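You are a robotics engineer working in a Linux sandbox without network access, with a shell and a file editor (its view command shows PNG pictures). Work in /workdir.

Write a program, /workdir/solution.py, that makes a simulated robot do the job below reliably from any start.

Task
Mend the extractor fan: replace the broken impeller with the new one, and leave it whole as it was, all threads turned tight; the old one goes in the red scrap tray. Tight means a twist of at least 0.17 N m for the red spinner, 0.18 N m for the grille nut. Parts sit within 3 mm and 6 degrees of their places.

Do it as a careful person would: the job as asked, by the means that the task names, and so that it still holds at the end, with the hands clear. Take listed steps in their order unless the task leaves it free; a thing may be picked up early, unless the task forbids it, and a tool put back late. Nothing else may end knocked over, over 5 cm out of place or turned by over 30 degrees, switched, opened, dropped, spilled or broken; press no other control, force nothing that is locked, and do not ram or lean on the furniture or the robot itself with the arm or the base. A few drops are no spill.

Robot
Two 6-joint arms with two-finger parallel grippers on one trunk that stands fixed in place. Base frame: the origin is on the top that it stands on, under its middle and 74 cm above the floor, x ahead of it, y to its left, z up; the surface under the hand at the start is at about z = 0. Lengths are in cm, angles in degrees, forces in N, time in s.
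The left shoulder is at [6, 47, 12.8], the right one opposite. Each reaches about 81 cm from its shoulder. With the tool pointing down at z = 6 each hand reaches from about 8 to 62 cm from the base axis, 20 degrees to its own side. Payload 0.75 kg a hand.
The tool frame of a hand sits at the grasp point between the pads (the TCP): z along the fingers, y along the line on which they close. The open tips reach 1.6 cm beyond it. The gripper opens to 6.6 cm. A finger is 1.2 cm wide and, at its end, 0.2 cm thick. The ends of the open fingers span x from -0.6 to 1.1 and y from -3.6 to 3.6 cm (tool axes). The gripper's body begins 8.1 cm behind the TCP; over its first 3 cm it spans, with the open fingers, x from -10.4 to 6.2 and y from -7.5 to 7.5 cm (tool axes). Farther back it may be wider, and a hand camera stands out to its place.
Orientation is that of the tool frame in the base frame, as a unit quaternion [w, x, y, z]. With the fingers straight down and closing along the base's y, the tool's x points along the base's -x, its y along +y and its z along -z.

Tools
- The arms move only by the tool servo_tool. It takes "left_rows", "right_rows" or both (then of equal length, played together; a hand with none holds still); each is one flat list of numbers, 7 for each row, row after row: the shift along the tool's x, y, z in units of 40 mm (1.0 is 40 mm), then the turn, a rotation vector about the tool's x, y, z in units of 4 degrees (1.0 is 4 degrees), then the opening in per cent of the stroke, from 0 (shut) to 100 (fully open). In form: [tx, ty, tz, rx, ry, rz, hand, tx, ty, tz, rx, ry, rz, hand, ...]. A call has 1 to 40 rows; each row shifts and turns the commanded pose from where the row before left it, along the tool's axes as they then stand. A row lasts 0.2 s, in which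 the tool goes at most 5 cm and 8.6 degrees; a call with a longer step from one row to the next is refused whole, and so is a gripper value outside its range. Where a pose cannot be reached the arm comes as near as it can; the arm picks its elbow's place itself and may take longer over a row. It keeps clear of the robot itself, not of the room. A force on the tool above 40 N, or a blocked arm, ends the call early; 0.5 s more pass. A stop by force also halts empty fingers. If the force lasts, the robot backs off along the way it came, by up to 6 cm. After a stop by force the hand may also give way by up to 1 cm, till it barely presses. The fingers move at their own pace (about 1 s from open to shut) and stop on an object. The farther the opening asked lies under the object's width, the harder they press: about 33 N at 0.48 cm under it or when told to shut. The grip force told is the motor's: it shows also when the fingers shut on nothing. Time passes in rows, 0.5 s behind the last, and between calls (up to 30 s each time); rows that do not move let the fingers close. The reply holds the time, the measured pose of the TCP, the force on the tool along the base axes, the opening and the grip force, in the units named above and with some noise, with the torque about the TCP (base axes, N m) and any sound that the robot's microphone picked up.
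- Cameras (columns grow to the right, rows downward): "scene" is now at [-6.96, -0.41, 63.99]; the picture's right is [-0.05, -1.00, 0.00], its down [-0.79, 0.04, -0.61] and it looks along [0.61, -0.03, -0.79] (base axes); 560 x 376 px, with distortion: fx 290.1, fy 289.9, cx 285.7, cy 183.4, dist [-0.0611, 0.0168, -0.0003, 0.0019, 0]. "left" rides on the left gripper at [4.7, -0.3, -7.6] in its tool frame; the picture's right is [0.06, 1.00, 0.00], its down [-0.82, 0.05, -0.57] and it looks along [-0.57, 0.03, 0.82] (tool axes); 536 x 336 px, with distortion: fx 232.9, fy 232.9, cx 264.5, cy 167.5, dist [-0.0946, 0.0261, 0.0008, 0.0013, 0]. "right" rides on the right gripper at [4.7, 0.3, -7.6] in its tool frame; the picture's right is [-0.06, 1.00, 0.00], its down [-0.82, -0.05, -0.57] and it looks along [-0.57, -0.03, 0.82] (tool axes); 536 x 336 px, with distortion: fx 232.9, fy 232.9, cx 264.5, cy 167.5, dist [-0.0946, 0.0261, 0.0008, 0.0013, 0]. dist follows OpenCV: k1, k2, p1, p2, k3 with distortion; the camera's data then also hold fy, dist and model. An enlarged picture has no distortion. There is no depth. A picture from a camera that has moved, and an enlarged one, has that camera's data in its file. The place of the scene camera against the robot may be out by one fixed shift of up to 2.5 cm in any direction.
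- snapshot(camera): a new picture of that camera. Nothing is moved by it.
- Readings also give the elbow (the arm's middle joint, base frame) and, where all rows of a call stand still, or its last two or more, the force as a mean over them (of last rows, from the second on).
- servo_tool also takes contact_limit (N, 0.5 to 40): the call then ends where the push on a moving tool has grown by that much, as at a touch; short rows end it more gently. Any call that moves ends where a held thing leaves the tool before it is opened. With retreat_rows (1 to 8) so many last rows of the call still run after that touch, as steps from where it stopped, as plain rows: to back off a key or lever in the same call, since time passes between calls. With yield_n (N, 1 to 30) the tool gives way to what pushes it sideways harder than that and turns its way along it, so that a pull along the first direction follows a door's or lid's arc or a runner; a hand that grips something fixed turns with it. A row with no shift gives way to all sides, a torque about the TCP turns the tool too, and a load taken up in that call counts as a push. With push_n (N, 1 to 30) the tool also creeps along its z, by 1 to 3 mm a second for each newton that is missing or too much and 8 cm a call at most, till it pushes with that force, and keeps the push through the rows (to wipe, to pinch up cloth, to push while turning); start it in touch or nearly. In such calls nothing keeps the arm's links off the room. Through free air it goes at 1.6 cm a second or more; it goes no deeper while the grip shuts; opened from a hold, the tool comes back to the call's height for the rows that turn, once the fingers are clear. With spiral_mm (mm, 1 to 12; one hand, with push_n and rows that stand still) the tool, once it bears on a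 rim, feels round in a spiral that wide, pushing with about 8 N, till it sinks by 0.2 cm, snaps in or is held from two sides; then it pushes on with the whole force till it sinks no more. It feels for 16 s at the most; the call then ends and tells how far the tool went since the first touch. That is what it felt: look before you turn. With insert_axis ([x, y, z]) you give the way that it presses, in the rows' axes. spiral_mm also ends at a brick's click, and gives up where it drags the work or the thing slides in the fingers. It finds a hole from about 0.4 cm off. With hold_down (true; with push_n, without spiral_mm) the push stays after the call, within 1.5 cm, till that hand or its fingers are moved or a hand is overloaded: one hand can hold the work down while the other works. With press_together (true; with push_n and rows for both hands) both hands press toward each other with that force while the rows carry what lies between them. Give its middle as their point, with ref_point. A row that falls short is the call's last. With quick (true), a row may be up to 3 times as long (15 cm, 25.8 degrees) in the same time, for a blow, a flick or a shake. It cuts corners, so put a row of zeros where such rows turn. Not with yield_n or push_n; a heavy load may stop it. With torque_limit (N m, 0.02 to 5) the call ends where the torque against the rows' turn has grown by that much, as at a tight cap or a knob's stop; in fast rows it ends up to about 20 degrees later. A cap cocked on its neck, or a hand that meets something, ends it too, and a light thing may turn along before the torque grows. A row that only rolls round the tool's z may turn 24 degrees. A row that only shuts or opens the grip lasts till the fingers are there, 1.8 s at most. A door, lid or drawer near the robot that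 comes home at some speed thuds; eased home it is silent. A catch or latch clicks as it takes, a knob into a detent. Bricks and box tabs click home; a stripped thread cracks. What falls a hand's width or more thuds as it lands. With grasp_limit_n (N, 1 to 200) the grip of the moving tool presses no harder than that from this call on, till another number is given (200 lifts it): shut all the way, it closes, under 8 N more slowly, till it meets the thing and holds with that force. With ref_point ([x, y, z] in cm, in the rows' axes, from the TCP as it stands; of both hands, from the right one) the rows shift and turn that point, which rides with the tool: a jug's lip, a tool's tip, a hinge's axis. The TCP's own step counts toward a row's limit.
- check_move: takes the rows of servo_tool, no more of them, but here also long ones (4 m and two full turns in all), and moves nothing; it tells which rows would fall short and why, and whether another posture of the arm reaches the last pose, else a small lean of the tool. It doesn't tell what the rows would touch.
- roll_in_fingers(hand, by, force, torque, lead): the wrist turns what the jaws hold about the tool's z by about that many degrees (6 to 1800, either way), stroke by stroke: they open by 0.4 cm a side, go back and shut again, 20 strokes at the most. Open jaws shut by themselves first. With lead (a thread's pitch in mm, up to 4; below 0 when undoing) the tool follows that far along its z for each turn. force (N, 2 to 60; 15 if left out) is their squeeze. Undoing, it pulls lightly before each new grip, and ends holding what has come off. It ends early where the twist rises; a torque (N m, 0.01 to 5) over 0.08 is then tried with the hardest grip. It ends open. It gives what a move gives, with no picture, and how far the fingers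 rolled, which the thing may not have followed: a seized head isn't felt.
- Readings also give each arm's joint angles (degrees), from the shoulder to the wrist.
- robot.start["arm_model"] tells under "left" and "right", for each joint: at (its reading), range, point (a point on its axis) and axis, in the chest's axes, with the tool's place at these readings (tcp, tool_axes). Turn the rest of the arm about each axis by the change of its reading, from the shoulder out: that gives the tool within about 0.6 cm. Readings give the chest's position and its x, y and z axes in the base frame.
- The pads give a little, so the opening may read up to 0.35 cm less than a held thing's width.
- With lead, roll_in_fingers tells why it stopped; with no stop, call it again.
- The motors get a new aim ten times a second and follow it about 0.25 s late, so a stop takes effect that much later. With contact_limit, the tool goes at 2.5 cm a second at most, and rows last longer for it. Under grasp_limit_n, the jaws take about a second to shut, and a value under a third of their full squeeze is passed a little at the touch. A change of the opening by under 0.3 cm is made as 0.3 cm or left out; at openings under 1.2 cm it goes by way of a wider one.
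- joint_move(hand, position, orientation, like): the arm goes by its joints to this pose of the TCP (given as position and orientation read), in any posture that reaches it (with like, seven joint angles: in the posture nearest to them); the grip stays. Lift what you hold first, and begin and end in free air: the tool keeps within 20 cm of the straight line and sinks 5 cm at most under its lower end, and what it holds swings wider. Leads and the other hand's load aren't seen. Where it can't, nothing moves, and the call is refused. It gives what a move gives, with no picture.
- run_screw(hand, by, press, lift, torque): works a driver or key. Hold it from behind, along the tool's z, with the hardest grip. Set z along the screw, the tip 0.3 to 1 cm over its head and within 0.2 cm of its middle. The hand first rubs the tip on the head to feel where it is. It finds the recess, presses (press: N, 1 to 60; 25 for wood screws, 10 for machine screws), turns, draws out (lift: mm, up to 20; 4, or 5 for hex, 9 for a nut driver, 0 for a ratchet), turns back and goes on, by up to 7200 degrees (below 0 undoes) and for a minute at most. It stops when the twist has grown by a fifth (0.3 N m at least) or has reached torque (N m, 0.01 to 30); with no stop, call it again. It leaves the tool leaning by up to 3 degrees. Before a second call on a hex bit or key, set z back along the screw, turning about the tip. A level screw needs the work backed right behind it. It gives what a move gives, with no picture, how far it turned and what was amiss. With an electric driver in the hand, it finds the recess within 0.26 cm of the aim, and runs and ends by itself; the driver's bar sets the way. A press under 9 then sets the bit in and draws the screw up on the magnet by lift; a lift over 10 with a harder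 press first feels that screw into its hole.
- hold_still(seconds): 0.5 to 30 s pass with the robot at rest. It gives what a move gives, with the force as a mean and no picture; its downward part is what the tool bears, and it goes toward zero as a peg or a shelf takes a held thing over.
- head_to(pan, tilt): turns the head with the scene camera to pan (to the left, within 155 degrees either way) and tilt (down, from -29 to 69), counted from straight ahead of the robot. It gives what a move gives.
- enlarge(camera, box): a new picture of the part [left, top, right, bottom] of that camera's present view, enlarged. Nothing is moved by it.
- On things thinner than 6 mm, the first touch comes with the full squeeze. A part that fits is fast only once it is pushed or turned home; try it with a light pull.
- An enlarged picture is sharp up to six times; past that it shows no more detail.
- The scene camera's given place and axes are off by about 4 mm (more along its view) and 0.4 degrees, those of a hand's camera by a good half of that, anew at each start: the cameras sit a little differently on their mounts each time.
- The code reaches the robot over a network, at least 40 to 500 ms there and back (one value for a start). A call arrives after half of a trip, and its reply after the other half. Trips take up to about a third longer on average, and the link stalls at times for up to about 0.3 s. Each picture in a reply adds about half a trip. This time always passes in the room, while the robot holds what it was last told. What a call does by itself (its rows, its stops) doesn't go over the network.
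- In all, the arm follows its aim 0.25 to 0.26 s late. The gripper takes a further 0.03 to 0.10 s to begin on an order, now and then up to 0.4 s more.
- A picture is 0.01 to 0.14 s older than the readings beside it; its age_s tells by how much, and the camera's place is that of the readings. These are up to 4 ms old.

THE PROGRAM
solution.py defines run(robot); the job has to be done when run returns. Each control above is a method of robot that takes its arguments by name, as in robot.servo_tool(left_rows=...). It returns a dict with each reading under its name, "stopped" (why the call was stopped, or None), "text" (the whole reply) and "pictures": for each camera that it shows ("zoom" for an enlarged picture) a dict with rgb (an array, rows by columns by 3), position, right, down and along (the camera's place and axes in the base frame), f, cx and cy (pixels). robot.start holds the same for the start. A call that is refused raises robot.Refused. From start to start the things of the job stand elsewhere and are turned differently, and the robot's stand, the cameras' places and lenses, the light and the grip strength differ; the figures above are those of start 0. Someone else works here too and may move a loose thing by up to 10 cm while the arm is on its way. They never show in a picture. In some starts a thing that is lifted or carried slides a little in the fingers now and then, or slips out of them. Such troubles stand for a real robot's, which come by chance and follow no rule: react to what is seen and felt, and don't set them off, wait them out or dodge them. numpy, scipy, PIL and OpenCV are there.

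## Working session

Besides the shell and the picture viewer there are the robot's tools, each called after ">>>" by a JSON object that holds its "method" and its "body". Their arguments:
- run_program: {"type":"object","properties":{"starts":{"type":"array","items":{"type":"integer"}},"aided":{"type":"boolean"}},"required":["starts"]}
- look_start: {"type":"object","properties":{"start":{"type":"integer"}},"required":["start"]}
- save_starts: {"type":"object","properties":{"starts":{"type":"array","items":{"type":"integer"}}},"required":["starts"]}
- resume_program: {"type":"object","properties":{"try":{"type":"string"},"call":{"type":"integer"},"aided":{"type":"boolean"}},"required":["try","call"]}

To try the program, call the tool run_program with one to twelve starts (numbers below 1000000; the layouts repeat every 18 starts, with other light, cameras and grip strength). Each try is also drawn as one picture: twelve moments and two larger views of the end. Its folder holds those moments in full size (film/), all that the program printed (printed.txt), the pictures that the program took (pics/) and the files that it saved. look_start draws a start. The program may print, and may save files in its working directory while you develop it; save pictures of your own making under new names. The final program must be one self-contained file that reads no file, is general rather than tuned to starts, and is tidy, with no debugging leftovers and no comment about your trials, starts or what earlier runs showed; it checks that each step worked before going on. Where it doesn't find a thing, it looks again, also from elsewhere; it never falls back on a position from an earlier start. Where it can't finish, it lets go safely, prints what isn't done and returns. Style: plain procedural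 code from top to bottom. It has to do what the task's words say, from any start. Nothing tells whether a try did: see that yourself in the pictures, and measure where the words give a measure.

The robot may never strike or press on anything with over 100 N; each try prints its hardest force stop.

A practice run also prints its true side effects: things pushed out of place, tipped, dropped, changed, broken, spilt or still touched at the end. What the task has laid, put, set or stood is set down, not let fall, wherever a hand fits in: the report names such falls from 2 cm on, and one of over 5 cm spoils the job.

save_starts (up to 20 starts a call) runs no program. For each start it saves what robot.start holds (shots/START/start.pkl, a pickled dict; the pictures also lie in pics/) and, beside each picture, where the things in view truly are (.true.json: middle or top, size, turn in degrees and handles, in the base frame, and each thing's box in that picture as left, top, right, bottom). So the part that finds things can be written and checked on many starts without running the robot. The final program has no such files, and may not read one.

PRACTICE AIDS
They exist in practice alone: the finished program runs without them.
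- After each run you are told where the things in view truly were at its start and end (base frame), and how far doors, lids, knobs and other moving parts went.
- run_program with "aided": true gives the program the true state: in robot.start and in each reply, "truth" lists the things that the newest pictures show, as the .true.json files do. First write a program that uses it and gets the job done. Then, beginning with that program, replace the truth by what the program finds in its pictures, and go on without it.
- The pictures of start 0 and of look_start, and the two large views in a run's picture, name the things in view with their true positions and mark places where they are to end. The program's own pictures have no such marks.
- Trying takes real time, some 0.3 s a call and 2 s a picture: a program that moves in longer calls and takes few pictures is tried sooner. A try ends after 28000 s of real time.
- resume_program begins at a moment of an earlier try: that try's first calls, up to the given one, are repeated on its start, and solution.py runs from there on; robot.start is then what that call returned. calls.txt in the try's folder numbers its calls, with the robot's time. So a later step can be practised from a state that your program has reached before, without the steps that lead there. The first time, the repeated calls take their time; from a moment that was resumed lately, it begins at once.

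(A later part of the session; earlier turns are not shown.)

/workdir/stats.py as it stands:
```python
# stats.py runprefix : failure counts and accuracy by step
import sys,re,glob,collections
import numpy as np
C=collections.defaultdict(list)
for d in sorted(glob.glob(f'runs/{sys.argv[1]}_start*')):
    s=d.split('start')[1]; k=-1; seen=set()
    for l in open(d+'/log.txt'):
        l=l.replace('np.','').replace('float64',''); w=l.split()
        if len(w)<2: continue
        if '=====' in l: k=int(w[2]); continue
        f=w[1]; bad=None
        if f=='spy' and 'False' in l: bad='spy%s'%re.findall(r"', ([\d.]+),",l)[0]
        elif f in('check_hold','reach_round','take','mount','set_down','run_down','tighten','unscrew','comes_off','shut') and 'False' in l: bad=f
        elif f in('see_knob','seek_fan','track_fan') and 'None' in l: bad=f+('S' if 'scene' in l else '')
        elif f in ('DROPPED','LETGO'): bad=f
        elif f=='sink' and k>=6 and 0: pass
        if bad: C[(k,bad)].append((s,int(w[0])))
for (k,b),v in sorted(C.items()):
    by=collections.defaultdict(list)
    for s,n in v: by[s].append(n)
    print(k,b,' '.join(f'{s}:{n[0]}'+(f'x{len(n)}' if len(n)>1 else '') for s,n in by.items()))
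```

>>> {"method": "run_program", "body": {"starts": [150,151,152,153,154,155,156,157,158,159,162,163], "aided": true}}

```text
start 150: the program ran to its end; ended at 2069 s after 1297 calls; force stops 0; side effects: none; picture: runs/026_start150/film.png
truly, at the start (base frame, cm): extractor fan housing middle [29.4, 8.7, 5.8], turned -127.0 degrees; new impeller middle [33.4, -10.2, 2.0], turned -61.0 degrees; dust filter middle [29.4, 8.7, 8.2], turned -127.0 degrees; fan grille middle [29.4, 8.7, 9.2], turned -127.0 degrees; grille nut middle [33.3, 13.8, 10.3], turned -127.0 degrees; grille nut middle [25.5, 3.6, 10.3], turned -127.0 degrees; red scrap tray top [33.5, -23.8, 1.1], turned -90.0 degrees; leaflet middle [52.5, 12.5, 13.3], turned -90.0 degrees; grey work board middle [27.5, 3.2, 0.8], turned -90.0 degrees; red scrap tray middle [33.5, -23.8, 1.8], turned -90.0 degrees; orange t-shirt middle [33.3, 53.4, 3.8], its own corners (two of the hem, then the upper outer ends) [[27.4, 52.8, 0.5], [31.7, 53.2, 0.5], [36.5, 43.3, 0.5], [28.8, 60.9, 0.7]], the middle of its top edge [42.1, 52.3, 0.5], 21% lying open; white laundry tray middle [33.0, 52.5, 2.3], turned -90.0 degrees
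truly, at the end (base frame, cm): extractor fan housing middle [29.3, 8.6, 5.8], turned -127.0 degrees; dust filter middle [29.2, 8.7, 8.2], turned -126.0 degrees; fan grille middle [29.2, 8.8, 9.2], turned -127.0 degrees; grille nut middle [33.1, 13.7, 10.3], turned 168.0 degrees; grille nut middle [25.4, 3.5, 10.3], turned 156.0 degrees; broken impeller middle [33.6, -23.0, 2.4], turned 75.0 degrees; red scrap tray top [33.4, -23.7, 1.1], turned -90.0 degrees; red scrap tray middle [33.4, -23.7, 1.8], turned -90.0 degrees; orange t-shirt middle [33.3, 53.4, 3.8], its own corners (two of the hem, then the upper outer ends) [[27.4, 52.8, 0.5], [31.7, 53.2, 0.5], [36.5, 43.3, 0.5], [28.8, 60.9, 0.7]], the middle of its top edge [42.1, 52.3, 0.5], 21% lying open; white laundry tray middle [33.0, 52.5, 2.3], turned -90.0 degrees; grey work board middle [27.3, 3.2, 0.8], turned -90.0 degrees; leaflet middle [52.5, 12.5, 13.3], turned -90.0 degrees; purple towel middle [54.9, 48.8, 2.2], its own corners [[57.3, 59.2, 0.3], [50.3, 45.5, 0.3], [52.7, 34.6, 0.3], [63.5, 57.3, 0.3]], 23% lying open
FINISHED 2068.5 real 2676

start 151: the program ran to its end; ended at 2228 s after 1210 calls; force stops 0; side effects: none; picture: runs/026_start151/film.png
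truly, at the start (base frame, cm): extractor fan housing middle [26.4, 9.6, 5.8], turned -116.0 degrees; new impeller middle [34.4, -10.3, 2.0], turned 156.0 degrees; dust filter middle [26.4, 9.6, 8.2], turned -116.0 degrees; fan grille middle [26.4, 9.6, 9.2], turned -116.0 degrees; grille nut middle [29.2, 15.4, 10.3], turned -116.0 degrees; grille nut middle [23.5, 3.9, 10.3], turned -116.0 degrees; red scrap tray top [33.5, -23.8, 1.1], turned -90.0 degrees; red scrap tray middle [33.5, -23.8, 1.8], turned -90.0 degrees; grey work board middle [27.5, 3.2, 0.8], turned -90.0 degrees; leaflet middle [52.5, 12.5, 13.3], turned -90.0 degrees; orange t-shirt middle [33.3, 53.4, 3.8], its own corners (two of the hem, then the upper outer ends) [[27.4, 52.8, 0.5], [31.7, 53.2, 0.5], [36.5, 43.3, 0.5], [28.8, 60.9, 0.7]], the middle of its top edge [42.1, 52.3, 0.5], 21% lying open; white laundry tray middle [33.0, 52.5, 2.3], turned -90.0 degrees
truly, at the end (base frame, cm): extractor fan housing middle [26.6, 9.8, 5.8], turned -116.0 degrees; dust filter middle [26.6, 9.9, 8.2], turned -115.0 degrees; fan grille middle [26.5, 9.8, 9.2], turned -116.0 degrees; grille nut middle [29.4, 15.5, 10.3], turned 123.0 degrees; grille nut middle [23.7, 4.0, 10.3], turned 155.0 degrees; broken impeller middle [32.8, -23.8, 2.4], turned -63.0 degrees; red scrap tray top [33.3, -23.8, 1.1], turned -90.0 degrees; red scrap tray middle [33.3, -23.8, 1.8], turned -90.0 degrees; orange t-shirt middle [33.3, 53.4, 3.8], its own corners (two of the hem, then the upper outer ends) [[27.4, 52.8, 0.5], [31.7, 53.2, 0.5], [36.5, 43.3, 0.5], [28.8, 60.9, 0.7]], the middle of its top edge [42.1, 52.3, 0.5], 21% lying open; white laundry tray middle [33.0, 52.5, 2.3], turned -90.0 degrees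; grey work board middle [27.3, 3.3, 0.8], turned -90.0 degrees; leaflet middle [52.5, 12.5, 13.3], turned -90.0 degrees; purple towel middle [54.9, 48.8, 2.2], its own corners [[57.3, 59.2, 0.3], [50.3, 45.5, 0.3], [52.7, 34.6, 0.3], [63.5, 57.3, 0.3]], 23% lying open
FINISHED 2226.9 real 2913

start 152: the program ran to its end; ended at 2212 s after 1314 calls; force stops 0; side effects: none; picture: runs/026_start152/film.png
truly, at the start (base frame, cm): extractor fan housing middle [31.1, 4.9, 5.8], turned -78.0 degrees; new impeller middle [23.0, -12.9, 2.0], turned -90.0 degrees; dust filter middle [31.1, 4.9, 8.2], turned -78.0 degrees; fan grille middle [31.1, 4.9, 9.2], turned -78.0 degrees; grille nut middle [29.8, 11.1, 10.3], turned -78.0 degrees; grille nut middle [32.4, -1.4, 10.3], turned -78.0 degrees; red scrap tray top [33.5, -23.8, 1.1], turned -90.0 degrees; grey work board middle [27.5, 3.2, 0.8], turned -90.0 degrees; leaflet middle [52.5, 12.5, 13.3], turned -90.0 degrees; red scrap tray middle [33.5, -23.8, 1.8], turned -90.0 degrees
truly, at the end (base frame, cm): extractor fan housing middle [31.2, 4.5, 5.8], turned -78.0 degrees; dust filter middle [31.2, 4.7, 8.2], turned -77.0 degrees; fan grille middle [31.3, 4.7, 9.2], turned -78.0 degrees; grille nut middle [29.9, 10.8, 10.3], turned -171.0 degrees; grille nut middle [32.5, -1.7, 10.3], turned -132.0 degrees; broken impeller middle [33.4, -23.4, 2.4], turned 40.0 degrees; red scrap tray top [33.3, -23.7, 1.1], turned -90.0 degrees; red scrap tray middle [33.3, -23.7, 1.8], turned -90.0 degrees; orange t-shirt middle [33.3, 53.4, 3.8], its own corners (two of the hem, then the upper outer ends) [[27.4, 52.8, 0.5], [31.7, 53.2, 0.5], [36.5, 43.3, 0.5], [28.8, 60.9, 0.7]],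 the middle of its top edge [42.1, 52.3, 0.5], 21% lying open; white laundry tray middle [33.0, 52.5, 2.3], turned -90.0 degrees; grey work board middle [27.3, 3.3, 0.8], turned -90.0 degrees; leaflet middle [52.5, 12.5, 13.3], turned -90.0 degrees; purple towel middle [54.9, 48.8, 2.2], its own corners [[57.3, 59.2, 0.3], [50.3, 45.5, 0.3], [52.7, 34.6, 0.3], [63.5, 57.3, 0.3]], 23% lying open
FINISHED 2211.5 real 2901

start 153: the program ran to its end; ended at 2179 s after 1333 calls; force stops 0; side effects: none; picture: runs/026_start153/film.png
truly, at the start (base frame, cm): extractor fan housing middle [20.4, 3.3, 5.8], turned -132.0 degrees; new impeller middle [23.0, -12.9, 2.0], turned -90.0 degrees; dust filter middle [20.4, 3.3, 8.2], turned -132.0 degrees; fan grille middle [20.4, 3.3, 9.2], turned -132.0 degrees; grille nut middle [24.8, 8.0, 10.3], turned -132.0 degrees; grille nut middle [16.1, -1.4, 10.3], turned -132.0 degrees; red scrap tray top [33.5, -23.8, 1.1], turned -90.0 degrees; leaflet middle [52.5, 12.5, 13.3], turned -90.0 degrees; grey work board middle [27.5, 3.2, 0.8], turned -90.0 degrees; red scrap tray middle [33.5, -23.8, 1.8], turned -90.0 degrees
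truly, at the end (base frame, cm): extractor fan housing middle [20.5, 3.2, 5.8], turned -131.0 degrees; dust filter middle [20.4, 3.2, 8.2], turned -131.0 degrees; fan grille middle [20.5, 3.4, 9.2], turned -131.0 degrees; grille nut middle [24.7, 8.0, 10.3], turned 151.0 degrees; grille nut middle [16.3, -1.6, 10.3], turned 158.0 degrees; broken impeller middle [33.1, -23.9, 2.4], turned 70.0 degrees; red scrap tray top [33.4, -23.8, 1.1], turned -90.0 degrees; red scrap tray middle [33.4, -23.8, 1.8], turned -90.0 degrees; orange t-shirt middle [33.3, 53.4, 3.8], its own corners (two of the hem, then the upper outer ends) [[27.4, 52.8, 0.5], [31.7, 53.2, 0.5], [36.5, 43.3, 0.5], [28.8, 60.9, 0.7]], the middle of its top edge [42.1, 52.3, 0.5], 21% lying open; white laundry tray middle [33.0, 52.5, 2.3], turned -90.0 degrees; grey work board middle [27.4, 3.2, 0.8], turned -90.0 degrees; leaflet middle [52.5, 12.5, 13.3], turned -90.0 degrees; purple towel middle [54.9, 48.8, 2.2], its own corners [[57.3, 59.2, 0.3], [50.3, 45.5, 0.3], [52.7, 34.6, 0.3], [63.5, 57.3, 0.3]], 23% lying open
FINISHED 2178.9 real 2835

start 154: the program ran to its end; ended at 1953 s after 1222 calls; force stops 0; side effects: none; picture: runs/026_start154/film.png
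truly, at the start (base frame, cm): extractor fan housing middle [28.8, 8.1, 5.8], turned -79.0 degrees; new impeller middle [33.1, -9.9, 2.0], turned -5.0 degrees; dust filter middle [28.8, 8.1, 8.2], turned -79.0 degrees; fan grille middle [28.8, 8.1, 9.2], turned -79.0 degrees; grille nut middle [27.6, 14.4, 10.3], turned -79.0 degrees; grille nut middle [30.0, 1.8, 10.3], turned -79.0 degrees; red scrap tray top [33.5, -23.8, 1.1], turned -90.0 degrees; red scrap tray middle [33.5, -23.8, 1.8], turned -90.0 degrees; leaflet middle [52.5, 12.5, 13.3], turned -90.0 degrees; grey work board middle [27.5, 3.2, 0.8], turned -90.0 degrees; orange t-shirt middle [33.3, 53.4, 3.8], its own corners (two of the hem, then the upper outer ends) [[27.3, 52.9, 0.5], [31.7, 53.2, 0.5], [36.5, 43.3, 0.5], [28.8, 60.9, 0.7]], the middle of its top edge [42.1, 52.3, 0.5], 21% lying open; white laundry tray middle [33.0, 52.5, 2.3], turned -90.0 degrees
truly, at the end (base frame, cm): extractor fan housing middle [28.8, 8.0, 5.8], turned -79.0 degrees; dust filter middle [28.8, 8.1, 8.2], turned -79.0 degrees; fan grille middle [28.8, 8.1, 9.2], turned -79.0 degrees; grille nut middle [27.6, 14.3, 10.3], turned -179.0 degrees; grille nut middle [30.1, 1.7, 10.3], turned -145.0 degrees; broken impeller middle [33.6, -23.3, 2.4], turned 62.0 degrees; red scrap tray top [33.5, -23.8, 1.1], turned -90.0 degrees; red scrap tray middle [33.5, -23.8, 1.8], turned -90.0 degrees; orange t-shirt middle [33.3, 53.4, 3.8], its own corners (two of the hem, then the upper outer ends) [[27.3, 52.9, 0.5], [31.7, 53.2, 0.5], [36.5, 43.3, 0.5], [28.8, 60.9, 0.7]], the middle of its top edge [42.1, 52.3, 0.5], 21% lying open; white laundry tray middle [33.0, 52.5, 2.3], turned -90.0 degrees; grey work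 board middle [27.4, 3.2, 0.8], turned -90.0 degrees; leaflet middle [52.5, 12.5, 13.3], turned -90.0 degrees; purple towel middle [54.9, 48.8, 2.2], its own corners [[57.3, 59.2, 0.3], [50.3, 45.5, 0.3], [52.7, 34.6, 0.3], [63.5, 57.3, 0.3]], 23% lying open
FINISHED 1952.7 real 2653

start 155: the program ran to its end; ended at 2125 s after 1250 calls; force stops 0; side effects: none; picture: runs/026_start155/film.png
truly, at the start (base frame, cm): extractor fan housing middle [29.7, 4.9, 5.8], turned -70.0 degrees; new impeller middle [23.0, -12.9, 2.0], turned -90.0 degrees; dust filter middle [29.7, 4.9, 8.2], turned -70.0 degrees; fan grille middle [29.7, 4.9, 9.2], turned -70.0 degrees; grille nut middle [27.5, 10.9, 10.3], turned -70.0 degrees; grille nut middle [32.0, -1.1, 10.3], turned -70.0 degrees; red scrap tray top [33.5, -23.8, 1.1], turned -90.0 degrees; leaflet middle [53.2, 12.4, 13.3], turned -89.0 degrees; red scrap tray middle [33.5, -23.8, 1.8], turned -90.0 degrees; grey work board middle [27.5, 3.2, 0.8], turned -90.0 degrees
truly, at the end (base frame, cm): extractor fan housing middle [29.8, 4.8, 5.8], turned -70.0 degrees; dust filter middle [29.7, 4.9, 8.2], turned -69.0 degrees; fan grille middle [29.8, 4.9, 9.2], turned -70.0 degrees; grille nut middle [27.6, 10.8, 10.3], turned -152.0 degrees; grille nut middle [32.0, -1.2, 10.3], turned -163.0 degrees; broken impeller middle [33.5, -23.6, 2.4], turned 48.0 degrees; red scrap tray top [33.4, -23.7, 1.1], turned -90.0 degrees; red scrap tray middle [33.4, -23.7, 1.8], turned -90.0 degrees; orange t-shirt middle [33.3, 53.4, 3.8], its own corners (two of the hem, then the upper outer ends) [[27.4, 52.8, 0.5], [31.7, 53.2, 0.5], [36.5, 43.3, 0.5], [28.8, 60.9, 0.7]], the middle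 of its top edge [42.1, 52.3, 0.5], 21% lying open; white laundry tray middle [33.0, 52.5, 2.3], turned -90.0 degrees; grey work board middle [27.4, 3.2, 0.8], turned -90.0 degrees; leaflet middle [53.2, 12.4, 13.3], turned -89.0 degrees; purple towel middle [54.9, 48.8, 2.2], its own corners [[57.3, 59.2, 0.3], [50.3, 45.5, 0.3], [52.7, 34.6, 0.3], [63.5, 57.3, 0.3]], 23% lying open
FINISHED 2124.9 real 2790

start 156: the program ran to its end; ended at 2028 s after 1348 calls; force stops 0; side effects: none; picture: runs/026_start156/film.png
truly, at the start (base frame, cm): extractor fan housing middle [36.7, 2.7, 5.8], turned -82.0 degrees; new impeller middle [27.2, -14.8, 2.0], turned 82.0 degrees; dust filter middle [36.7, 2.7, 8.2], turned -82.0 degrees; fan grille middle [36.7, 2.7, 9.2], turned -82.0 degrees; grille nut middle [35.8, 9.0, 10.3], turned -82.0 degrees; grille nut middle [37.6, -3.7, 10.3], turned -82.0 degrees; red scrap tray top [38.5, -33.8, 1.1], turned -90.0 degrees; grey work board middle [32.5, -6.8, 0.8], turned -90.0 degrees; leaflet middle [57.5, 2.5, 13.3], turned -90.0 degrees; red scrap tray middle [38.5, -33.8, 1.8], turned -90.0 degrees; orange t-shirt middle [38.3, 43.4, 3.8], its own corners (two of the hem, then the upper outer ends) [[32.4, 42.8, 0.5], [36.7, 43.2, 0.5], [41.5, 33.3, 0.5], [33.8, 50.9, 0.7]], the middle of its top edge [47.1, 42.3, 0.5], 21% lying open; white laundry tray middle [38.0, 42.5, 2.3], turned -90.0 degrees
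truly, at the end (base frame, cm): extractor fan housing middle [36.7, 2.8, 5.8], turned -82.0 degrees; dust filter middle [36.7, 2.8, 8.2], turned -81.0 degrees; fan grille middle [36.8, 2.9, 9.2], turned -82.0 degrees; grille nut middle [35.8, 9.1, 10.3], turned 178.0 degrees; grille nut middle [37.6, -3.6, 10.3], turned 142.0 degrees; broken impeller middle [38.3, -32.7, 2.4], turned -180.0 degrees; red scrap tray top [38.4, -33.8, 1.1], turned -90.0 degrees; red scrap tray middle [38.4, -33.8, 1.8], turned -90.0 degrees; orange t-shirt middle [38.3, 43.4, 3.8], its own corners (two of the hem, then the upper outer ends) [[32.4, 42.8, 0.5], [36.7, 43.2, 0.5], [41.5, 33.3, 0.5], [33.8, 50.9, 0.7]], the middle of its top edge [47.1, 42.3, 0.5], 21% lying open; white laundry tray middle [38.0, 42.5, 2.3], turned -90.0 degrees; grey work board middle [32.3, -6.8, 0.8], turned -90.0 degrees; purple towel middle [59.9, 38.8, 2.2], its own corners [[62.3, 49.2, 0.3], [55.3, 35.5, 0.3], [57.7, 24.6, 0.3], [68.5, 47.3, 0.3]], 23% lying open
FINISHED 2028.1 real 2821

start 157: the program ran to its end; ended at 2296 s after 1307 calls; force stops 0; side effects: none; picture: runs/026_start157/film.png
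truly, at the start (base frame, cm): extractor fan housing middle [21.5, 3.1, 5.8], turned -46.0 degrees; new impeller middle [21.8, -13.8, 2.0], turned -90.0 degrees; dust filter middle [21.5, 3.1, 8.2], turned -46.0 degrees; fan grille middle [21.5, 3.1, 9.2], turned -46.0 degrees; grille nut middle [17.1, 7.7, 10.3], turned -46.0 degrees; grille nut middle [26.0, -1.5, 10.3], turned -46.0 degrees; red scrap tray top [32.2, -24.8, 1.1], turned -90.0 degrees; leaflet middle [53.1, 11.8, 13.3], turned -92.0 degrees; grey work board middle [26.4, 2.2, 0.8], turned -90.0 degrees; red scrap tray middle [32.2, -24.8, 1.8], turned -90.0 degrees
truly, at the end (base frame, cm): extractor fan housing middle [21.4, 2.9, 5.8], turned -48.0 degrees; dust filter middle [21.4, 2.9, 8.2], turned -47.0 degrees; fan grille middle [21.5, 2.9, 9.2], turned -47.0 degrees; grille nut middle [17.1, 7.6, 10.3], turned -137.0 degrees; grille nut middle [25.7, -1.9, 10.3], turned -133.0 degrees; broken impeller middle [31.8, -24.7, 2.4], turned 56.0 degrees; red scrap tray top [32.1, -24.8, 1.1], turned -91.0 degrees; red scrap tray middle [32.1, -24.8, 1.8], turned -91.0 degrees; orange t-shirt middle [33.3, 53.4, 3.8], its own corners (two of the hem, then the upper outer ends) [[27.4, 52.8, 0.5], [31.7, 53.2, 0.5], [36.5, 43.3, 0.5], [28.8, 60.9, 0.7]], the middle of its top edge [42.1, 52.3, 0.5], 21% lying open; white laundry tray middle [33.0, 52.5, 2.3], turned -90.0 degrees; grey work board middle [26.4, 2.3, 0.8], turned -91.0 degrees; leaflet middle [53.1, 11.8, 13.3], turned -92.0 degrees; purple towel middle [54.9, 48.8, 2.2], its own corners [[57.3, 59.2, 0.3], [50.3, 45.5, 0.3], [52.7, 34.6, 0.3], [63.5, 57.3, 0.3]], 23% lying open
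FINISHED 2296.0 real 3001

start 158: the program ran to its end; ended at 1982 s after 1202 calls; force stops 0; side effects: none; picture: runs/026_start158/film.png
truly, at the start (base frame, cm): extractor fan housing middle [22.5, 0.6, 5.8], turned -74.0 degrees; new impeller middle [21.5, -15.0, 2.0], turned -90.0 degrees; dust filter middle [22.5, 0.6, 8.2], turned -74.0 degrees; fan grille middle [22.5, 0.6, 9.2], turned -74.0 degrees; grille nut middle [20.7, 6.7, 10.3], turned -74.0 degrees; grille nut middle [24.3, -5.5, 10.3], turned -74.0 degrees; red scrap tray top [31.9, -26.0, 1.1], turned -90.0 degrees; grey work board middle [26.1, 1.1, 0.8], turned -90.0 degrees; red scrap tray middle [31.9, -26.0, 1.8], turned -90.0 degrees; leaflet middle [52.5, 12.5, 13.3], turned -90.0 degrees
truly, at the end (base frame, cm): extractor fan housing middle [22.1, 0.6, 5.8], turned -74.0 degrees; dust filter middle [22.1, 0.7, 8.2], turned -73.0 degrees; fan grille middle [22.2, 0.7, 9.2], turned -74.0 degrees; grille nut middle [20.3, 6.7, 10.3], turned 166.0 degrees; grille nut middle [23.9, -5.6, 10.3], turned -149.0 degrees; broken impeller middle [31.5, -26.1, 2.4], turned 66.0 degrees; red scrap tray top [31.8, -25.9, 1.1], turned -90.0 degrees; red scrap tray middle [31.8, -25.9, 1.8], turned -90.0 degrees; orange t-shirt middle [33.3, 53.4, 3.8], its own corners (two of the hem, then the upper outer ends) [[27.4, 52.8, 0.5], [31.7, 53.2, 0.5], [36.5, 43.3, 0.5], [28.8, 60.9, 0.7]], the middle of its top edge [42.1, 52.3, 0.5], 21% lying open; white laundry tray middle [33.0, 52.5, 2.3], turned -90.0 degrees; grey work board middle [26.0, 1.1, 0.8], turned -90.0 degrees; leaflet middle [52.5, 12.5, 13.3], turned -90.0 degrees; purple towel middle [54.9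, 48.8, 2.2], its own corners [[57.3, 59.2, 0.3], [50.3, 45.5, 0.3], [52.7, 34.6, 0.3], [63.5, 57.3, 0.3]], 23% lying open
FINISHED 1982.2 real 2644

start 159: the program ran to its end; ended at 2255 s after 1274 calls; force stops 0; side effects: none; picture: runs/026_start159/film.png
truly, at the start (base frame, cm): extractor fan housing middle [22.2, 6.4, 5.8], turned -110.0 degrees; new impeller middle [22.5, -13.4, 2.0], turned -89.0 degrees; dust filter middle [22.2, 6.4, 8.2], turned -110.0 degrees; fan grille middle [22.2, 6.4, 9.2], turned -110.0 degrees; grille nut middle [24.4, 12.4, 10.3], turned -110.0 degrees; grille nut middle [19.9, 0.4, 10.3], turned -110.0 degrees; red scrap tray top [33.1, -24.2, 1.1], turned -89.0 degrees; leaflet middle [52.5, 12.5, 13.3], turned -90.0 degrees; grey work board middle [26.8, 2.7, 0.8], turned -89.0 degrees; red scrap tray middle [33.1, -24.2, 1.8], turned -89.0 degrees; orange t-shirt middle [33.3, 53.4, 3.8], its own corners (two of the hem, then the upper outer ends) [[27.4, 52.8, 0.5], [31.7, 53.2, 0.5], [36.5, 43.3, 0.5], [28.8, 60.9, 0.7]], the middle of its top edge [42.1, 52.3, 0.5], 21% lying open; white laundry tray middle [33.0, 52.5, 2.3], turned -90.0 degrees
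truly, at the end (base frame, cm): extractor fan housing middle [22.2, 6.3, 5.8], turned -110.0 degrees; dust filter middle [22.2, 6.3, 8.2], turned -108.0 degrees; fan grille middle [22.2, 6.5, 9.2], turned -110.0 degrees; grille nut middle [24.4, 12.3, 10.3], turned 94.0 degrees; grille nut middle [20.1, 0.3, 10.3], turned 180.0 degrees; broken impeller middle [32.6, -24.3, 2.4], turned 56.0 degrees; red scrap tray top [33.0, -24.2, 1.1], turned -89.0 degrees; red scrap tray middle [33.0, -24.2, 1.8], turned -89.0 degrees; orange t-shirt middle [33.3, 53.4, 3.8], its own corners (two of the hem, then the upper outer ends) [[27.4, 52.8, 0.5], [31.7, 53.2, 0.5], [36.5, 43.3, 0.5], [28.8, 60.9, 0.7]], the middle of its top edge [42.1, 52.3, 0.5], 21% lying open; white laundry tray middle [33.0, 52.5, 2.3], turned -90.0 degrees; grey work board middle [26.7, 2.7, 0.8], turned -89.0 degrees; leaflet middle [52.5, 12.5, 13.3], turned -90.0 degrees; purple towel middle [54.9, 48.8, 2.2], its own corners [[57.3, 59.2, 0.3], [50.3, 45.5, 0.3], [52.7, 34.6, 0.3], [63.5, 57.3, 0.3]], 23% lying open
FINISHED 2254.0 real 2986

start 162: the program ran to its end; ended at 2087 s after 1299 calls; force stops 0; side effects: none; picture: runs/026_start162/film.png
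truly, at the start (base frame, cm): extractor fan housing middle [35.6, 2.5, 5.8], turned -100.0 degrees; new impeller middle [28.0, -17.9, 2.0], turned -90.0 degrees; dust filter middle [35.6, 2.5, 8.2], turned -100.0 degrees; fan grille middle [35.6, 2.5, 9.2], turned -100.0 degrees; grille nut middle [36.7, 8.8, 10.3], turned -100.0 degrees; grille nut middle [34.5, -3.8, 10.3], turned -100.0 degrees; red scrap tray top [38.5, -28.8, 1.1], turned -90.0 degrees; grey work board middle [32.5, -1.8, 0.8], turned -90.0 degrees; leaflet middle [57.5, 7.5, 13.3], turned -90.0 degrees; red scrap tray middle [38.5, -28.8, 1.8], turned -90.0 degrees; orange t-shirt middle [38.3, 48.4, 3.8], its own corners (two of the hem, then the upper outer ends) [[32.4, 47.8, 0.5], [36.7, 48.2, 0.5], [41.5, 38.3, 0.5], [33.8, 55.9, 0.7]], the middle of its top edge [47.1, 47.3, 0.5], 21% lying open
truly, at the end (base frame, cm): extractor fan housing middle [35.9, 2.4, 5.8], turned -100.0 degrees; dust filter middle [35.9, 2.4, 8.2], turned -99.0 degrees; fan grille middle [35.8, 2.6, 9.2], turned -100.0 degrees; grille nut middle [37.0, 8.8, 10.3], turned -171.0 degrees; grille nut middle [34.9, -3.9, 10.3], turned 145.0 degrees; broken impeller middle [38.6, -28.4, 2.4], turned 50.0 degrees; red scrap tray top [38.4, -28.7, 1.1], turned -90.0 degrees; red scrap tray middle [38.4, -28.7, 1.8], turned -90.0 degrees; orange t-shirt middle [38.3, 48.4, 3.8], its own corners (two of the hem, then the upper outer ends) [[32.4, 47.8, 0.5], [36.7, 48.2, 0.5], [41.5, 38.3, 0.5], [33.8, 55.9, 0.7]], the middle of its top edge [47.1, 47.3, 0.5], 21% lying open; white laundry tray middle [38.0, 47.5, 2.3], turned -90.0 degrees; grey work board middle [32.4, -1.8, 0.8], turned -90.0 degrees; purple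 towel middle [59.9, 43.8, 2.2], its own corners [[62.3, 54.2, 0.3], [55.3, 40.5, 0.3], [57.7, 29.6, 0.3], [68.5, 52.3, 0.3]], 23% lying open; leaflet middle [57.5, 7.5, 13.3], turned -90.0 degrees
FINISHED 2086.4 real 2753

start 163: the program ran to its end; ended at 2301 s after 1282 calls; force stops 0; side effects: none; picture: runs/026_start163/film.png
truly, at the start (base frame, cm): extractor fan housing middle [31.0, 0.3, 5.8], turned -75.0 degrees; new impeller middle [22.1, -14.7, 2.0], turned -91.0 degrees; dust filter middle [31.0, 0.3, 8.2], turned -75.0 degrees; fan grille middle [31.0, 0.3, 9.2], turned -75.0 degrees; grille nut middle [29.4, 6.4, 10.3], turned -75.0 degrees; grille nut middle [32.7, -5.9, 10.3], turned -75.0 degrees; red scrap tray top [32.5, -25.8, 1.1], turned -91.0 degrees; leaflet middle [52.5, 12.5, 13.3], turned -90.0 degrees; red scrap tray middle [32.5, -25.8, 1.8], turned -91.0 degrees; grey work board middle [26.8, 1.3, 0.8], turned -91.0 degrees
truly, at the end (base frame, cm): extractor fan housing middle [30.8, 0.0, 5.8], turned -75.0 degrees; dust filter middle [30.7, -0.1, 8.2], turned -75.0 degrees; fan grille middle [30.7, 0.1, 9.2], turned -75.0 degrees; grille nut middle [29.2, 6.2, 10.3], turned -139.0 degrees; grille nut middle [32.5, -6.2, 10.3], turned -142.0 degrees; broken impeller middle [32.4, -25.3, 2.4], turned 62.0 degrees; red scrap tray top [32.3, -25.7, 1.1], turned -91.0 degrees; red scrap tray middle [32.3, -25.7, 1.8], turned -91.0 degrees; orange t-shirt middle [33.3, 53.4, 3.8], its own corners (two of the hem, then the upper outer ends) [[27.4, 52.8, 0.5], [31.7, 53.2, 0.5], [36.5, 43.3, 0.5], [28.8, 60.9, 0.7]], the middle of its top edge [42.1, 52.3, 0.5], 21% lying open; white laundry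 tray middle [33.0, 52.5, 2.3], turned -90.0 degrees; grey work board middle [26.6, 1.3, 0.8], turned -91.0 degrees; leaflet middle [52.5, 12.5, 13.3], turned -90.0 degrees; purple towel middle [54.9, 48.8, 2.2], its own corners [[57.3, 59.2, 0.3], [50.3, 45.5, 0.3], [52.7, 34.6, 0.3], [63.5, 57.3, 0.3]], 23% lying open
FINISHED 2300.0 real 2949
```

```bash
cd /workdir; cp -r parts parts_026; python3 stats.py 026 | cut -c1-200; for d in runs/026_*; do r=${d#runs/}; echo ${d: -3} $(python3 st.py $r 7 11 | grep -oE "TW\([^)]*\)|TIGHTEN[-A-Z]*|wiggle\([^)]*\)" | sed -E 's/TW\(0?(-?[0-9.]+) idle0?([-0-9.]+) gap([0-9.]+)\)/\1(\3)/; s/TIGHTEN/|/'); done; grep -c "by_studs True" runs/026_*/log.txt | grep -v ":0"
```

```text
0 reach_round 163:45
2 DROPPED 151:264
4 track_fan 157:375
5 check_hold 151:405
5 spy14 150:443 151:427 152:437 153:397 154:441 155:443 156:441 159:412 162:438
6 reach_round 156:494 158:443x2
6 seek_fanS 152:495 156:513 162:495
6 spy1.5 158:443
6 spy2.5 158:447
6 take 156:494 158:443x2
9 mount 153:759
9 reach_round 152:743 153:774
9 shut 152:736
9 spy2.5 152:743 153:774
9 take 152:739x2 153:774
10 check_hold 159:763x2
10 mount 159:763
10 reach_round 154:779x2 156:958 159:740x2
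10 spy1.5 154:779 159:740
10 spy2.5 154:781 159:742
10 take 154:779x2 159:740x2
150 .09(2.14) .29(2.14) | wiggle(-0.15,0.0,-0.11 F6.7) .06(2.34) .25(2.3) .32(2.37) | .05(2.46) .19(2.3) .3(2.4) |
151 .07(2.16) .3(2.14) | wiggle(-0.15,0.05,-0.25 F5.8) .11(2.33) .25(2.33) .3(2.38) | .08(2.47) .28(2.47) .31(2.33) |
152 .23(2.12) .31(2.17) | wiggle(-0.05,0.05,-0.14 F7.4) .08(2.33) .19(2.3) .31(2.45) | .06(2.33) .23(2.3) .27(2.3) .3(2.33) |
153 .22(2.21) .3(2.13) | wiggle(-0.0,0.11,-0.14 F4.5) .07(2.44) .26(2.31) .29(2.42) | .03(2.47) .18(2.44) .29(2.34) |
154 .22(2.2) .3(2.16) | wiggle(0.03,0.06,-0.37 F8.4) .08(2.31) .25(2.31) .38(2.31) | .09(2.31) .21(2.31) .3(2.37) |
155 .24(2.13) .31(2.13) | wiggle(-0.1,0.05,-0.15 F3.7) .11(2.39) .26(2.34) .31(2.47) | .07(2.42) .22(2.34) .3(2.42) |
156 .09(2.14) .33(2.14) | wiggle(0.0,0.13,-0.11 F3.5) .05(2.39) .19(2.32) .3(2.34) | .07(2.36) .2(2.32) .29(2.38) .34(2.36) |
157 .29(2.21) .34(2.16) | wiggle(-0.15,0.49,-0.61 F6.1) wiggle(-0.04,0.18,-0.41 F8.1) .06(2.32) .19(2.32) .3(2.44) | .09(2.46) .23(2.32) .3(2.35) |
158 .12(2.26) .3(2.15) | wiggle(-0.11,0.05,-0.17 F5.9) .12(2.3) .22(2.3) .3(2.46) | .1(2.3) .23(2.3) .3(2.3) |
159 .24(2.21) .29(2.15) | wiggle(-0.08,-0.03,-0.11 F7.0) .07(2.48) .21(2.34) .3(2.48) | .02(2.41) .11(2.31) .31(2.34) |
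162 .17(2.16) .3(2.16) | wiggle(0.11,-0.09,-0.35 F5.2) .07(2.45) .22(2.3) .31(2.47) | .05(2.38) .23(2.3) .3(2.32) |
163 .29(2.24) | wiggle(-0.07,0.04,-0.17 F8.8) .12(2.47) .28(2.32) .29(2.36) | .1(2.32) .22(2.32) .28(2.17) .31(2.39) |
```

```bash
cd /workdir && ls && wc -l parts/*.py && cat mk.py && cat parts/a_head.py parts/b_arm.py
```

```text
cal1.py
cal2.py
cal3.py
dev
ed.py
fr.py
geo.py
lg.sh
lib.py
m.py
mk.py
mock.py
mock_more.py
mont.py
parts
parts_026
parts_ctx4
parts_ctx5
parts_ctx7
parts_v1
pics
rd.py
reg.py
runs
shots
solution.py
st.py
start0
stats.py
tips.py
tips2.py
tips3.py
tmp
tw.py
vis0.py
vm.py
  122 parts/a_head.py
  260 parts/b_arm.py
  272 parts/c_vision.py
  150 parts/d_models.py
  154 parts/e_calib.py
  154 parts/f_map.py
  361 parts/g_handle.py
  211 parts/h_threads.py
   89 parts/i_run.py
   47 parts/z_main.py
 1820 total
import sys,glob
src=''.join(open(f).read() for f in sorted(glob.glob('parts/*.py')))
if len(sys.argv)>1:
    src+=open('dev/harness.py').read()+''.join('\n'+open(f).read() for f in sys.argv[1:])
open('solution.py','w').write(src)
compile(src,'solution.py','exec')
"""Replaces the extractor fan's impeller.  Lengths are in cm, angles in degrees."""
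from types import SimpleNamespace

import cv2
import numpy as np
from scipy.spatial.transform import Rotation

HANDS = ('left', 'right')
SIDE = {'left': 1, 'right': -1}
OTHER = {'left': 'right', 'right': 'left'}
JOINTS = [0, 1, 3, 4, 5, 6]           # the entries of a joint list that are real joints
STROKE = 6.6                          # full opening of a gripper
TIP = 1.5                             # the finger tips beyond the TCP
PAD = 0.25                            # the middle of a finger's pad, along the tool's x
WRIST = 20.0                          # the wrist's middle behind the TCP
REACH = 59.3                          # shoulder to wrist, short of a stretched arm
STICTION = np.array([0.32, 0.5, 0.45, 0.15, 0.15, 0.3])     # how far a joint rests behind its command
STIFFNESS = np.array([1.5, 3.9, 3.0, 1.5, 1.5, 0.3])        # N m per degree
SLOT = {'left': slice(0, 12), 'right': slice(12, 24), 'scene': slice(24, 30), 'fan': slice(30, 33)}
UP = np.array([0.0, 0.0, 1.0])

S = SimpleNamespace()                 # all that is known about the robot and the work


class Trouble(Exception):
    """A step could not be done."""


class Dropped(Trouble):
    """A thing has slipped out of the fingers."""


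# ---------------------------------------------------------------- poses

def rot(vector):
    return cv2.Rodrigues(np.radians(np.asarray(vector, float)))[0]


def rotvec(R):
    return np.degrees(Rotation.from_matrix(R).as_rotvec())


def frame(p=(0, 0, 0), R=None):
    T = np.eye(4)
    T[:3, 3] = p
    if R is not None:
        T[:3, :3] = R
    return T


def level(x, y, z, yaw):
    return frame((x, y, z), rot([0, 0, yaw]))


def twist(v):
    return frame(v[:3], rot(v[3:]))


def untwist(T):
    return np.r_[T[:3, 3], rotvec(T[:3, :3])]


def inv(T):
    return frame(-T[:3, :3].T @ T[:3, 3], T[:3, :3].T)


def apply(T, points):
    return np.asarray(points, float) @ T[:3, :3].T + T[:3, 3]


def miss(goal, T):
    """Shift and turn from T to goal, in the base axes."""
    return np.r_[goal[:3, 3] - T[:3, 3], rotvec(goal[:3, :3] @ T[:3, :3].T)]


def yaw_of(T):
    """Heading of a level thing, or of a hand that points down."""
    return np.degrees(np.arctan2(-T[0, 1], T[1, 1]))


def heading(v):
    return np.degrees(np.arctan2(v[1], v[0]))


def tilt_of(T):
    return np.degrees(np.arccos(min(1.0, abs(T[2, 2]))))


def wrap(angle, period=360.0):
    return (angle + period / 2) % period - period / 2


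def down(p, yaw):
    """The tool at p with the fingers straight down."""
    return frame(p, rot([0, 0, yaw]) @ np.diag([-1.0, 1.0, -1.0]))


def raised(T, dz):
    return frame((0, 0, dz)) @ T


def backed(T, distance):
    return T @ frame((0, 0, -distance))


def unturned(T):
    """T without its whole quarter turns."""
    return T @ level(0, 0, 0, wrap(yaw_of(T), 90) - yaw_of(T))


def altered(record, **changes):
    return SimpleNamespace(**{**vars(record), **changes})


def unit(v):
    return np.asarray(v, float) / np.linalg.norm(v)


def jacobian(function, size, step=0.01):
    base = function(np.zeros(size))
    return np.stack([(function(e * step) - base) / step for e in np.eye(size)], -1)


# ---------------------------------------------------------------- the arms

def forward(hand, q):
    """Tool pose and Jacobian at these joint angles."""
    arm = S.arm[hand]
    T, axes, points = np.eye(4), [], []
    for axis, point, angle in zip(arm.axes, arm.points, q - arm.zero):
        axes.append(T[:3, :3] @ axis)
        points.append(apply(T, point))
        R = rot(axis * angle)
        T = T @ frame(point - R @ point, R)
    T = T @ arm.tool
    return T, np.vstack([np.radians(np.cross(axes, T[:3, 3] - points)).T, np.transpose(axes)])


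def inverse(hand, goal, q):
    """Joint angles near q that put the tool at goal, or None."""
    for _ in range(40):
        T, J = forward(hand, q)
        error = miss(goal, T)
        if np.abs(error).max() < 1e-3:
            return q
        step = np.linalg.solve(J.T @ J + 1e-6 * np.eye(6), J.T @ error)
        q = q + step / max(1.0, np.abs(step).max() / 15)
    return None


def stretch(hand, T):
    return np.linalg.norm(T[:3, 3] - WRIST * T[:3, 2] - S.arm[hand].points[1])


def posture(hand, goal):
    """True joint angles for a true tool pose, or None if the arm can't take it."""
    arm = S.arm[hand]
    if stretch(hand, goal) > REACH:
        return None
    towards = goal[:3, 3] - WRIST * goal[:3, 2] - arm.points[1]
    q = np.array([-SIDE[hand] * np.degrees(np.arctan2(towards[1], towards[0])), 10, 90, 0, 80, 0.0])
    T = forward(hand, q)[0]
    q[5] = np.sign(forward(hand, q)[1][3:, 5] @ T[:3, 2]) * rotvec(T[:3, :3].T @ goal[:3, :3])[2]
    q = inverse(hand, goal, q)
    if q is None:
        return None
    q[5] = wrap(q[5] - offsets(hand)[5]) + offsets(hand)[5]
    read = q - offsets(hand)
    return q if np.all(read > arm.limits[:, 0] + 3) and np.all(read < arm.limits[:, 1] - 3) else None


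def offsets(hand):
    """True minus read joint angles, as calibrated."""
    return S.x[SLOT[hand]][:6]


def tool(hand):
    """Where the tool truly is."""
    return forward(hand, S.arm[hand].q + offsets(hand))[0]


def gap(hand):
    return S.now[hand + '_finger_gap']


def note(reply):
    """Takes in a reply's readings; the pose refines the coarsely rounded joint angles."""
    S.now = reply
    for hand in HANDS:
        w, x, y, z = reply[hand + '_orientation']
        read = frame(reply[hand + '_position'], Rotation.from_quat([x, y, z, w]).as_matrix())
        q = np.array(reply[hand + '_joint angles'])[JOINTS]
        T, J = forward(hand, q)
        weight = 1 / np.array([0.012] * 3 + [0.06] * 3)
        A = np.vstack([J * weight[:, None], np.eye(6) / 0.035])
        S.arm[hand].q = q + np.linalg.lstsq(A, np.r_[miss(read, T) * weight, np.zeros(6)], rcond=None)[0]
    return reply


def anchor(hand):
    """After a stop the command lies where the arm is."""
    arm = S.arm[hand]
    arm.command, arm.aim = arm.q.copy(), arm.q.copy()
    arm.ahead, arm.behind = STICTION.copy(), -STICTION


def setup_arms(start):
    S.arm = {}
    chest = np.array(start['chest position'])
    for hand in HANDS:
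        model = start['arm_model'][hand]
        T = frame(model['tcp'] + chest, Rotation.from_matrix(np.transpose(model['tool_axes'])).as_matrix())
        axes, points = [unit(model['axis'][j]) for j in JOINTS], np.array(model['point'])[JOINTS] + chest
        axes[5], points[5] = T[:3, 2] * np.sign(axes[5] @ T[:3, 2]), T[:3, 3]      # the last joint rolls the tool
        S.arm[hand] = SimpleNamespace(axes=axes, points=points, zero=np.array(model['at'])[JOINTS], tool=T,
                                      limits=np.array(model['range'])[JOINTS], opening=STROKE, held=None)
    note(start)
    for hand in HANDS:
        anchor(hand)
        S.arm[hand].mount = inv(forward(hand, S.arm[hand].q)[0]) @ read_pose(start['pictures'][hand])


def play(hand, commands, opening=None, **options):
    """Sends joint commands as rows.  False if the call was cut short."""
    arm = S.arm[hand]
    if opening is not None:
        arm.opening = float(np.clip(opening, 0, STROKE))
    steps, q = [], arm.command
    for goal in commands:
        step = untwist(inv(forward(hand, q)[0]) @ forward(hand, goal)[0])
        rolling = np.abs((goal - q)[:5]).max() < 1e-9
        parts = int(max(np.linalg.norm(step[:3]) / 4.5, np.linalg.norm(step[3:]) / (23 if rolling else 8))) + 1
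        steps += [q + (goal - q) * (k + 1) / parts for k in range(parts)]
        q = goal
    for first in range(0, len(steps), 40):
        rows, T = [], forward(hand, arm.command)[0]
        for q in steps[first:first + 40]:
            following = forward(hand, q)[0]
            rows += [round(float(v), 6) for v in untwist(inv(T) @ following) / 4] + [100 * arm.opening / STROKE]
            T = following
        reply = note(S.robot.servo_tool(**{hand + '_rows': rows}, **options))
        arm.command = q.copy()
        cut_short = reply['stopped'] or 'out of reach' in reply['text']
        if cut_short:
            anchor(hand)
        if arm.held and gap(hand) < arm.held.kind.width - 0.6:
            lose(hand)
        if cut_short:
            return False
    return True


def follow(hand, path, opening=None, free=True, **options):
    """Runs through read joint angles, leading each joint by the lag that its friction causes.
    In free air that lag is learnt."""
    arm = S.arm[hand]
    before, last, way, commands = arm.q, arm.q, np.zeros(6), []
    for q in path:
        moving = np.abs(q - last) > 0.03
        way, last = np.where(moving, np.sign(q - last), way), np.where(moving, q, last)
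        commands.append(q + np.where(way > 0, arm.ahead, np.where(way < 0, arm.behind, (arm.ahead + arm.behind) / 2)))
    if not play(hand, commands + commands[-1:], opening, **options):
        return False
    arm.aim = path[-1]
    if not free:
        return True
    lag = arm.command - arm.q
    wanted = np.where(way > 0, arm.ahead, arm.behind)
    change = np.clip(lag - wanted, -0.4, 0.4) * np.abs(way)
    far = np.abs(path[-1] - before) > 3
    arm.ahead = arm.ahead + change * np.where(way > 0, 0.85, 0.5 * far)
    arm.behind = arm.behind + change * np.where(way < 0, 0.85, 0.5 * far)
    middle = (arm.ahead + arm.behind) / 2
    half = np.clip((arm.ahead - arm.behind) / 2, 0.4 * STICTION, 2.0 * STICTION)
    arm.ahead, arm.behind = middle + half, middle - half
    return True


def line(hand, goal, start=None, step=2.5):
    """Read joint angles along a straight line to a true pose."""
    first = S.arm[hand].q + offsets(hand) if start is None else start + offsets(hand)
    last = posture(hand, goal)
    if last is None:
        raise Trouble('the %s hand cannot reach %s' % (hand, np.round(goal[:3, 3])))
    p = forward(hand, first)[0][:3, 3]
    count = int(max(np.linalg.norm(goal[:3, 3] - p) / step, np.abs(last - first).max() / 7)) + 1
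    path = []
    for share in (np.arange(count) + 1) / count:
        q = first + (last - first) * share
        on_line = inverse(hand, frame(p + (goal[:3, 3] - p) * share, forward(hand, q)[0][:3, :3]), q)
        path.append((q if on_line is None else on_line) - offsets(hand))
    return path


def move(hand, *goals, opening=None, step=2.5):
    path = []
    for goal in goals:
        path += line(hand, goal, path[-1] if path else None, step)
    if not follow(hand, path, opening):
        raise Trouble('the %s arm was stopped: %s' % (hand, S.now['stopped'] or 'out of reach'))


def settle(hand, goal, within=0.05, height=0.12, tries=8):
    """Trims the pose in free air; the smallest errors are left to the wrist, which sticks least."""
    arm = S.arm[hand]
    weight = 1 / np.array([within, within, height, 0.5, 0.5, 0.35])
    for _ in range(tries):
        T, J = forward(hand, arm.q + offsets(hand))
        error = miss(goal, T)
        if np.abs(error * weight).max() < 1 and np.linalg.norm(error[:2]) < within:
            return True
        used = (np.abs(np.linalg.solve(J, error)) > [0.09, 0.12, 0.15, 0, 0, 0.1])
        step = np.zeros(6)
        step[used] = np.linalg.lstsq(J[:, used] * weight[:, None], error * weight, rcond=None)[0]
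        follow(hand, [arm.q + step])
    return False


def dip(hand, goal, drop, **options):
    """One step down, over goal.  The wrist alone mends place and heading, so that no stiffer joint turns back."""
    arm = S.arm[hand]
    T, J = forward(hand, arm.q + offsets(hand))
    step = np.linalg.solve(J, [0, 0, -drop, 0, 0, 0])
    error = miss(goal, T)
    step[3:5] += np.linalg.solve(J[:2, 3:5], np.clip(error[:2], -0.2, 0.2))
    if abs(error[5] - J[5] @ step) > 0.5:
        step[5] += np.clip((error[5] - J[5] @ step) * J[5, 5], -2, 2)
    count = int(drop / 0.15) + 1
    return follow(hand, [arm.q + step * (k + 1) / count for k in range(count)], **options)


def hover(hand, goal):
    """Comes down to just over goal, and as exactly as the arm can."""
    settle(hand, raised(goal, 1.0), 0.1, 0.25, 4)
    for _ in range(9):
        error = miss(goal, tool(hand))
        if error[2] > -0.1 and np.linalg.norm(error[:2]) < 0.035:
            return
        dip(hand, goal, 0 if error[2] > -0.1 else min(0.3, -error[2]))


def sink(hand, goal):
    """Lowers the tool gently to goal, or till it meets something.  Gives the way that was left."""
    left, first = -miss(goal, tool(hand))[2], True
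    while left > 0.2:
        dip(hand, goal, min(0.6, left), free=False, contact_limit=10)
        before, left = left, -miss(goal, tool(hand))[2]
        if before - left < 0.15 and not first:              # the joints' friction alone may end the first step
            break
        first = False
    S.arm[hand].aim = S.arm[hand].q.copy()
    return left


def wiggle(hand, goal):
    """Circles about goal with a light push, so that a rim that has caught slides in."""
    for shift in list(circle(0.3, 0, count=11, last=440)[:, :3]) + [0 * UP] * 2:
        dip(hand, frame(shift) @ goal, np.clip(-miss(goal, tool(hand))[2], 0, 0.45), free=False)
    S.arm[hand].aim = S.arm[hand].q.copy()


def stay(hand, opening=None, rows=2, **options):
    """Stands at the last aim, with the command in the middle of the friction band; sets the opening."""
    arm = S.arm[hand]
    play(hand, [arm.aim + (arm.ahead + arm.behind) / 2] * rows, opening, **options)


def roll(hand, by, opening=None, rate=22.0, pause=0, **options):
    """Turns the wrist alone, clockwise as seen from above, and pauses for so many rows."""
    arm = S.arm[hand]
    turn = np.r_[np.zeros(5), -SIDE[hand] * by]
    count = int(abs(by) / rate) + 1
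    arm.aim = arm.aim + turn
    return play(hand, [arm.command + turn * min(1, (k + 1) / count) for k in range(count + pause)], opening, **options)


def press(hand, force, rows=4):
    """Leans straight down on what the tool touches, by commanding the joints beyond it."""
    arm = S.arm[hand]
    torque = -force * forward(hand, arm.q + offsets(hand))[1][2] * 0.01 / np.radians(1)
    first, last = arm.command, arm.aim + (arm.ahead + arm.behind) / 2 + torque / STIFFNESS
    return play(hand, [first + (last - first) * (k + 1) / rows for k in range(rows)])
```

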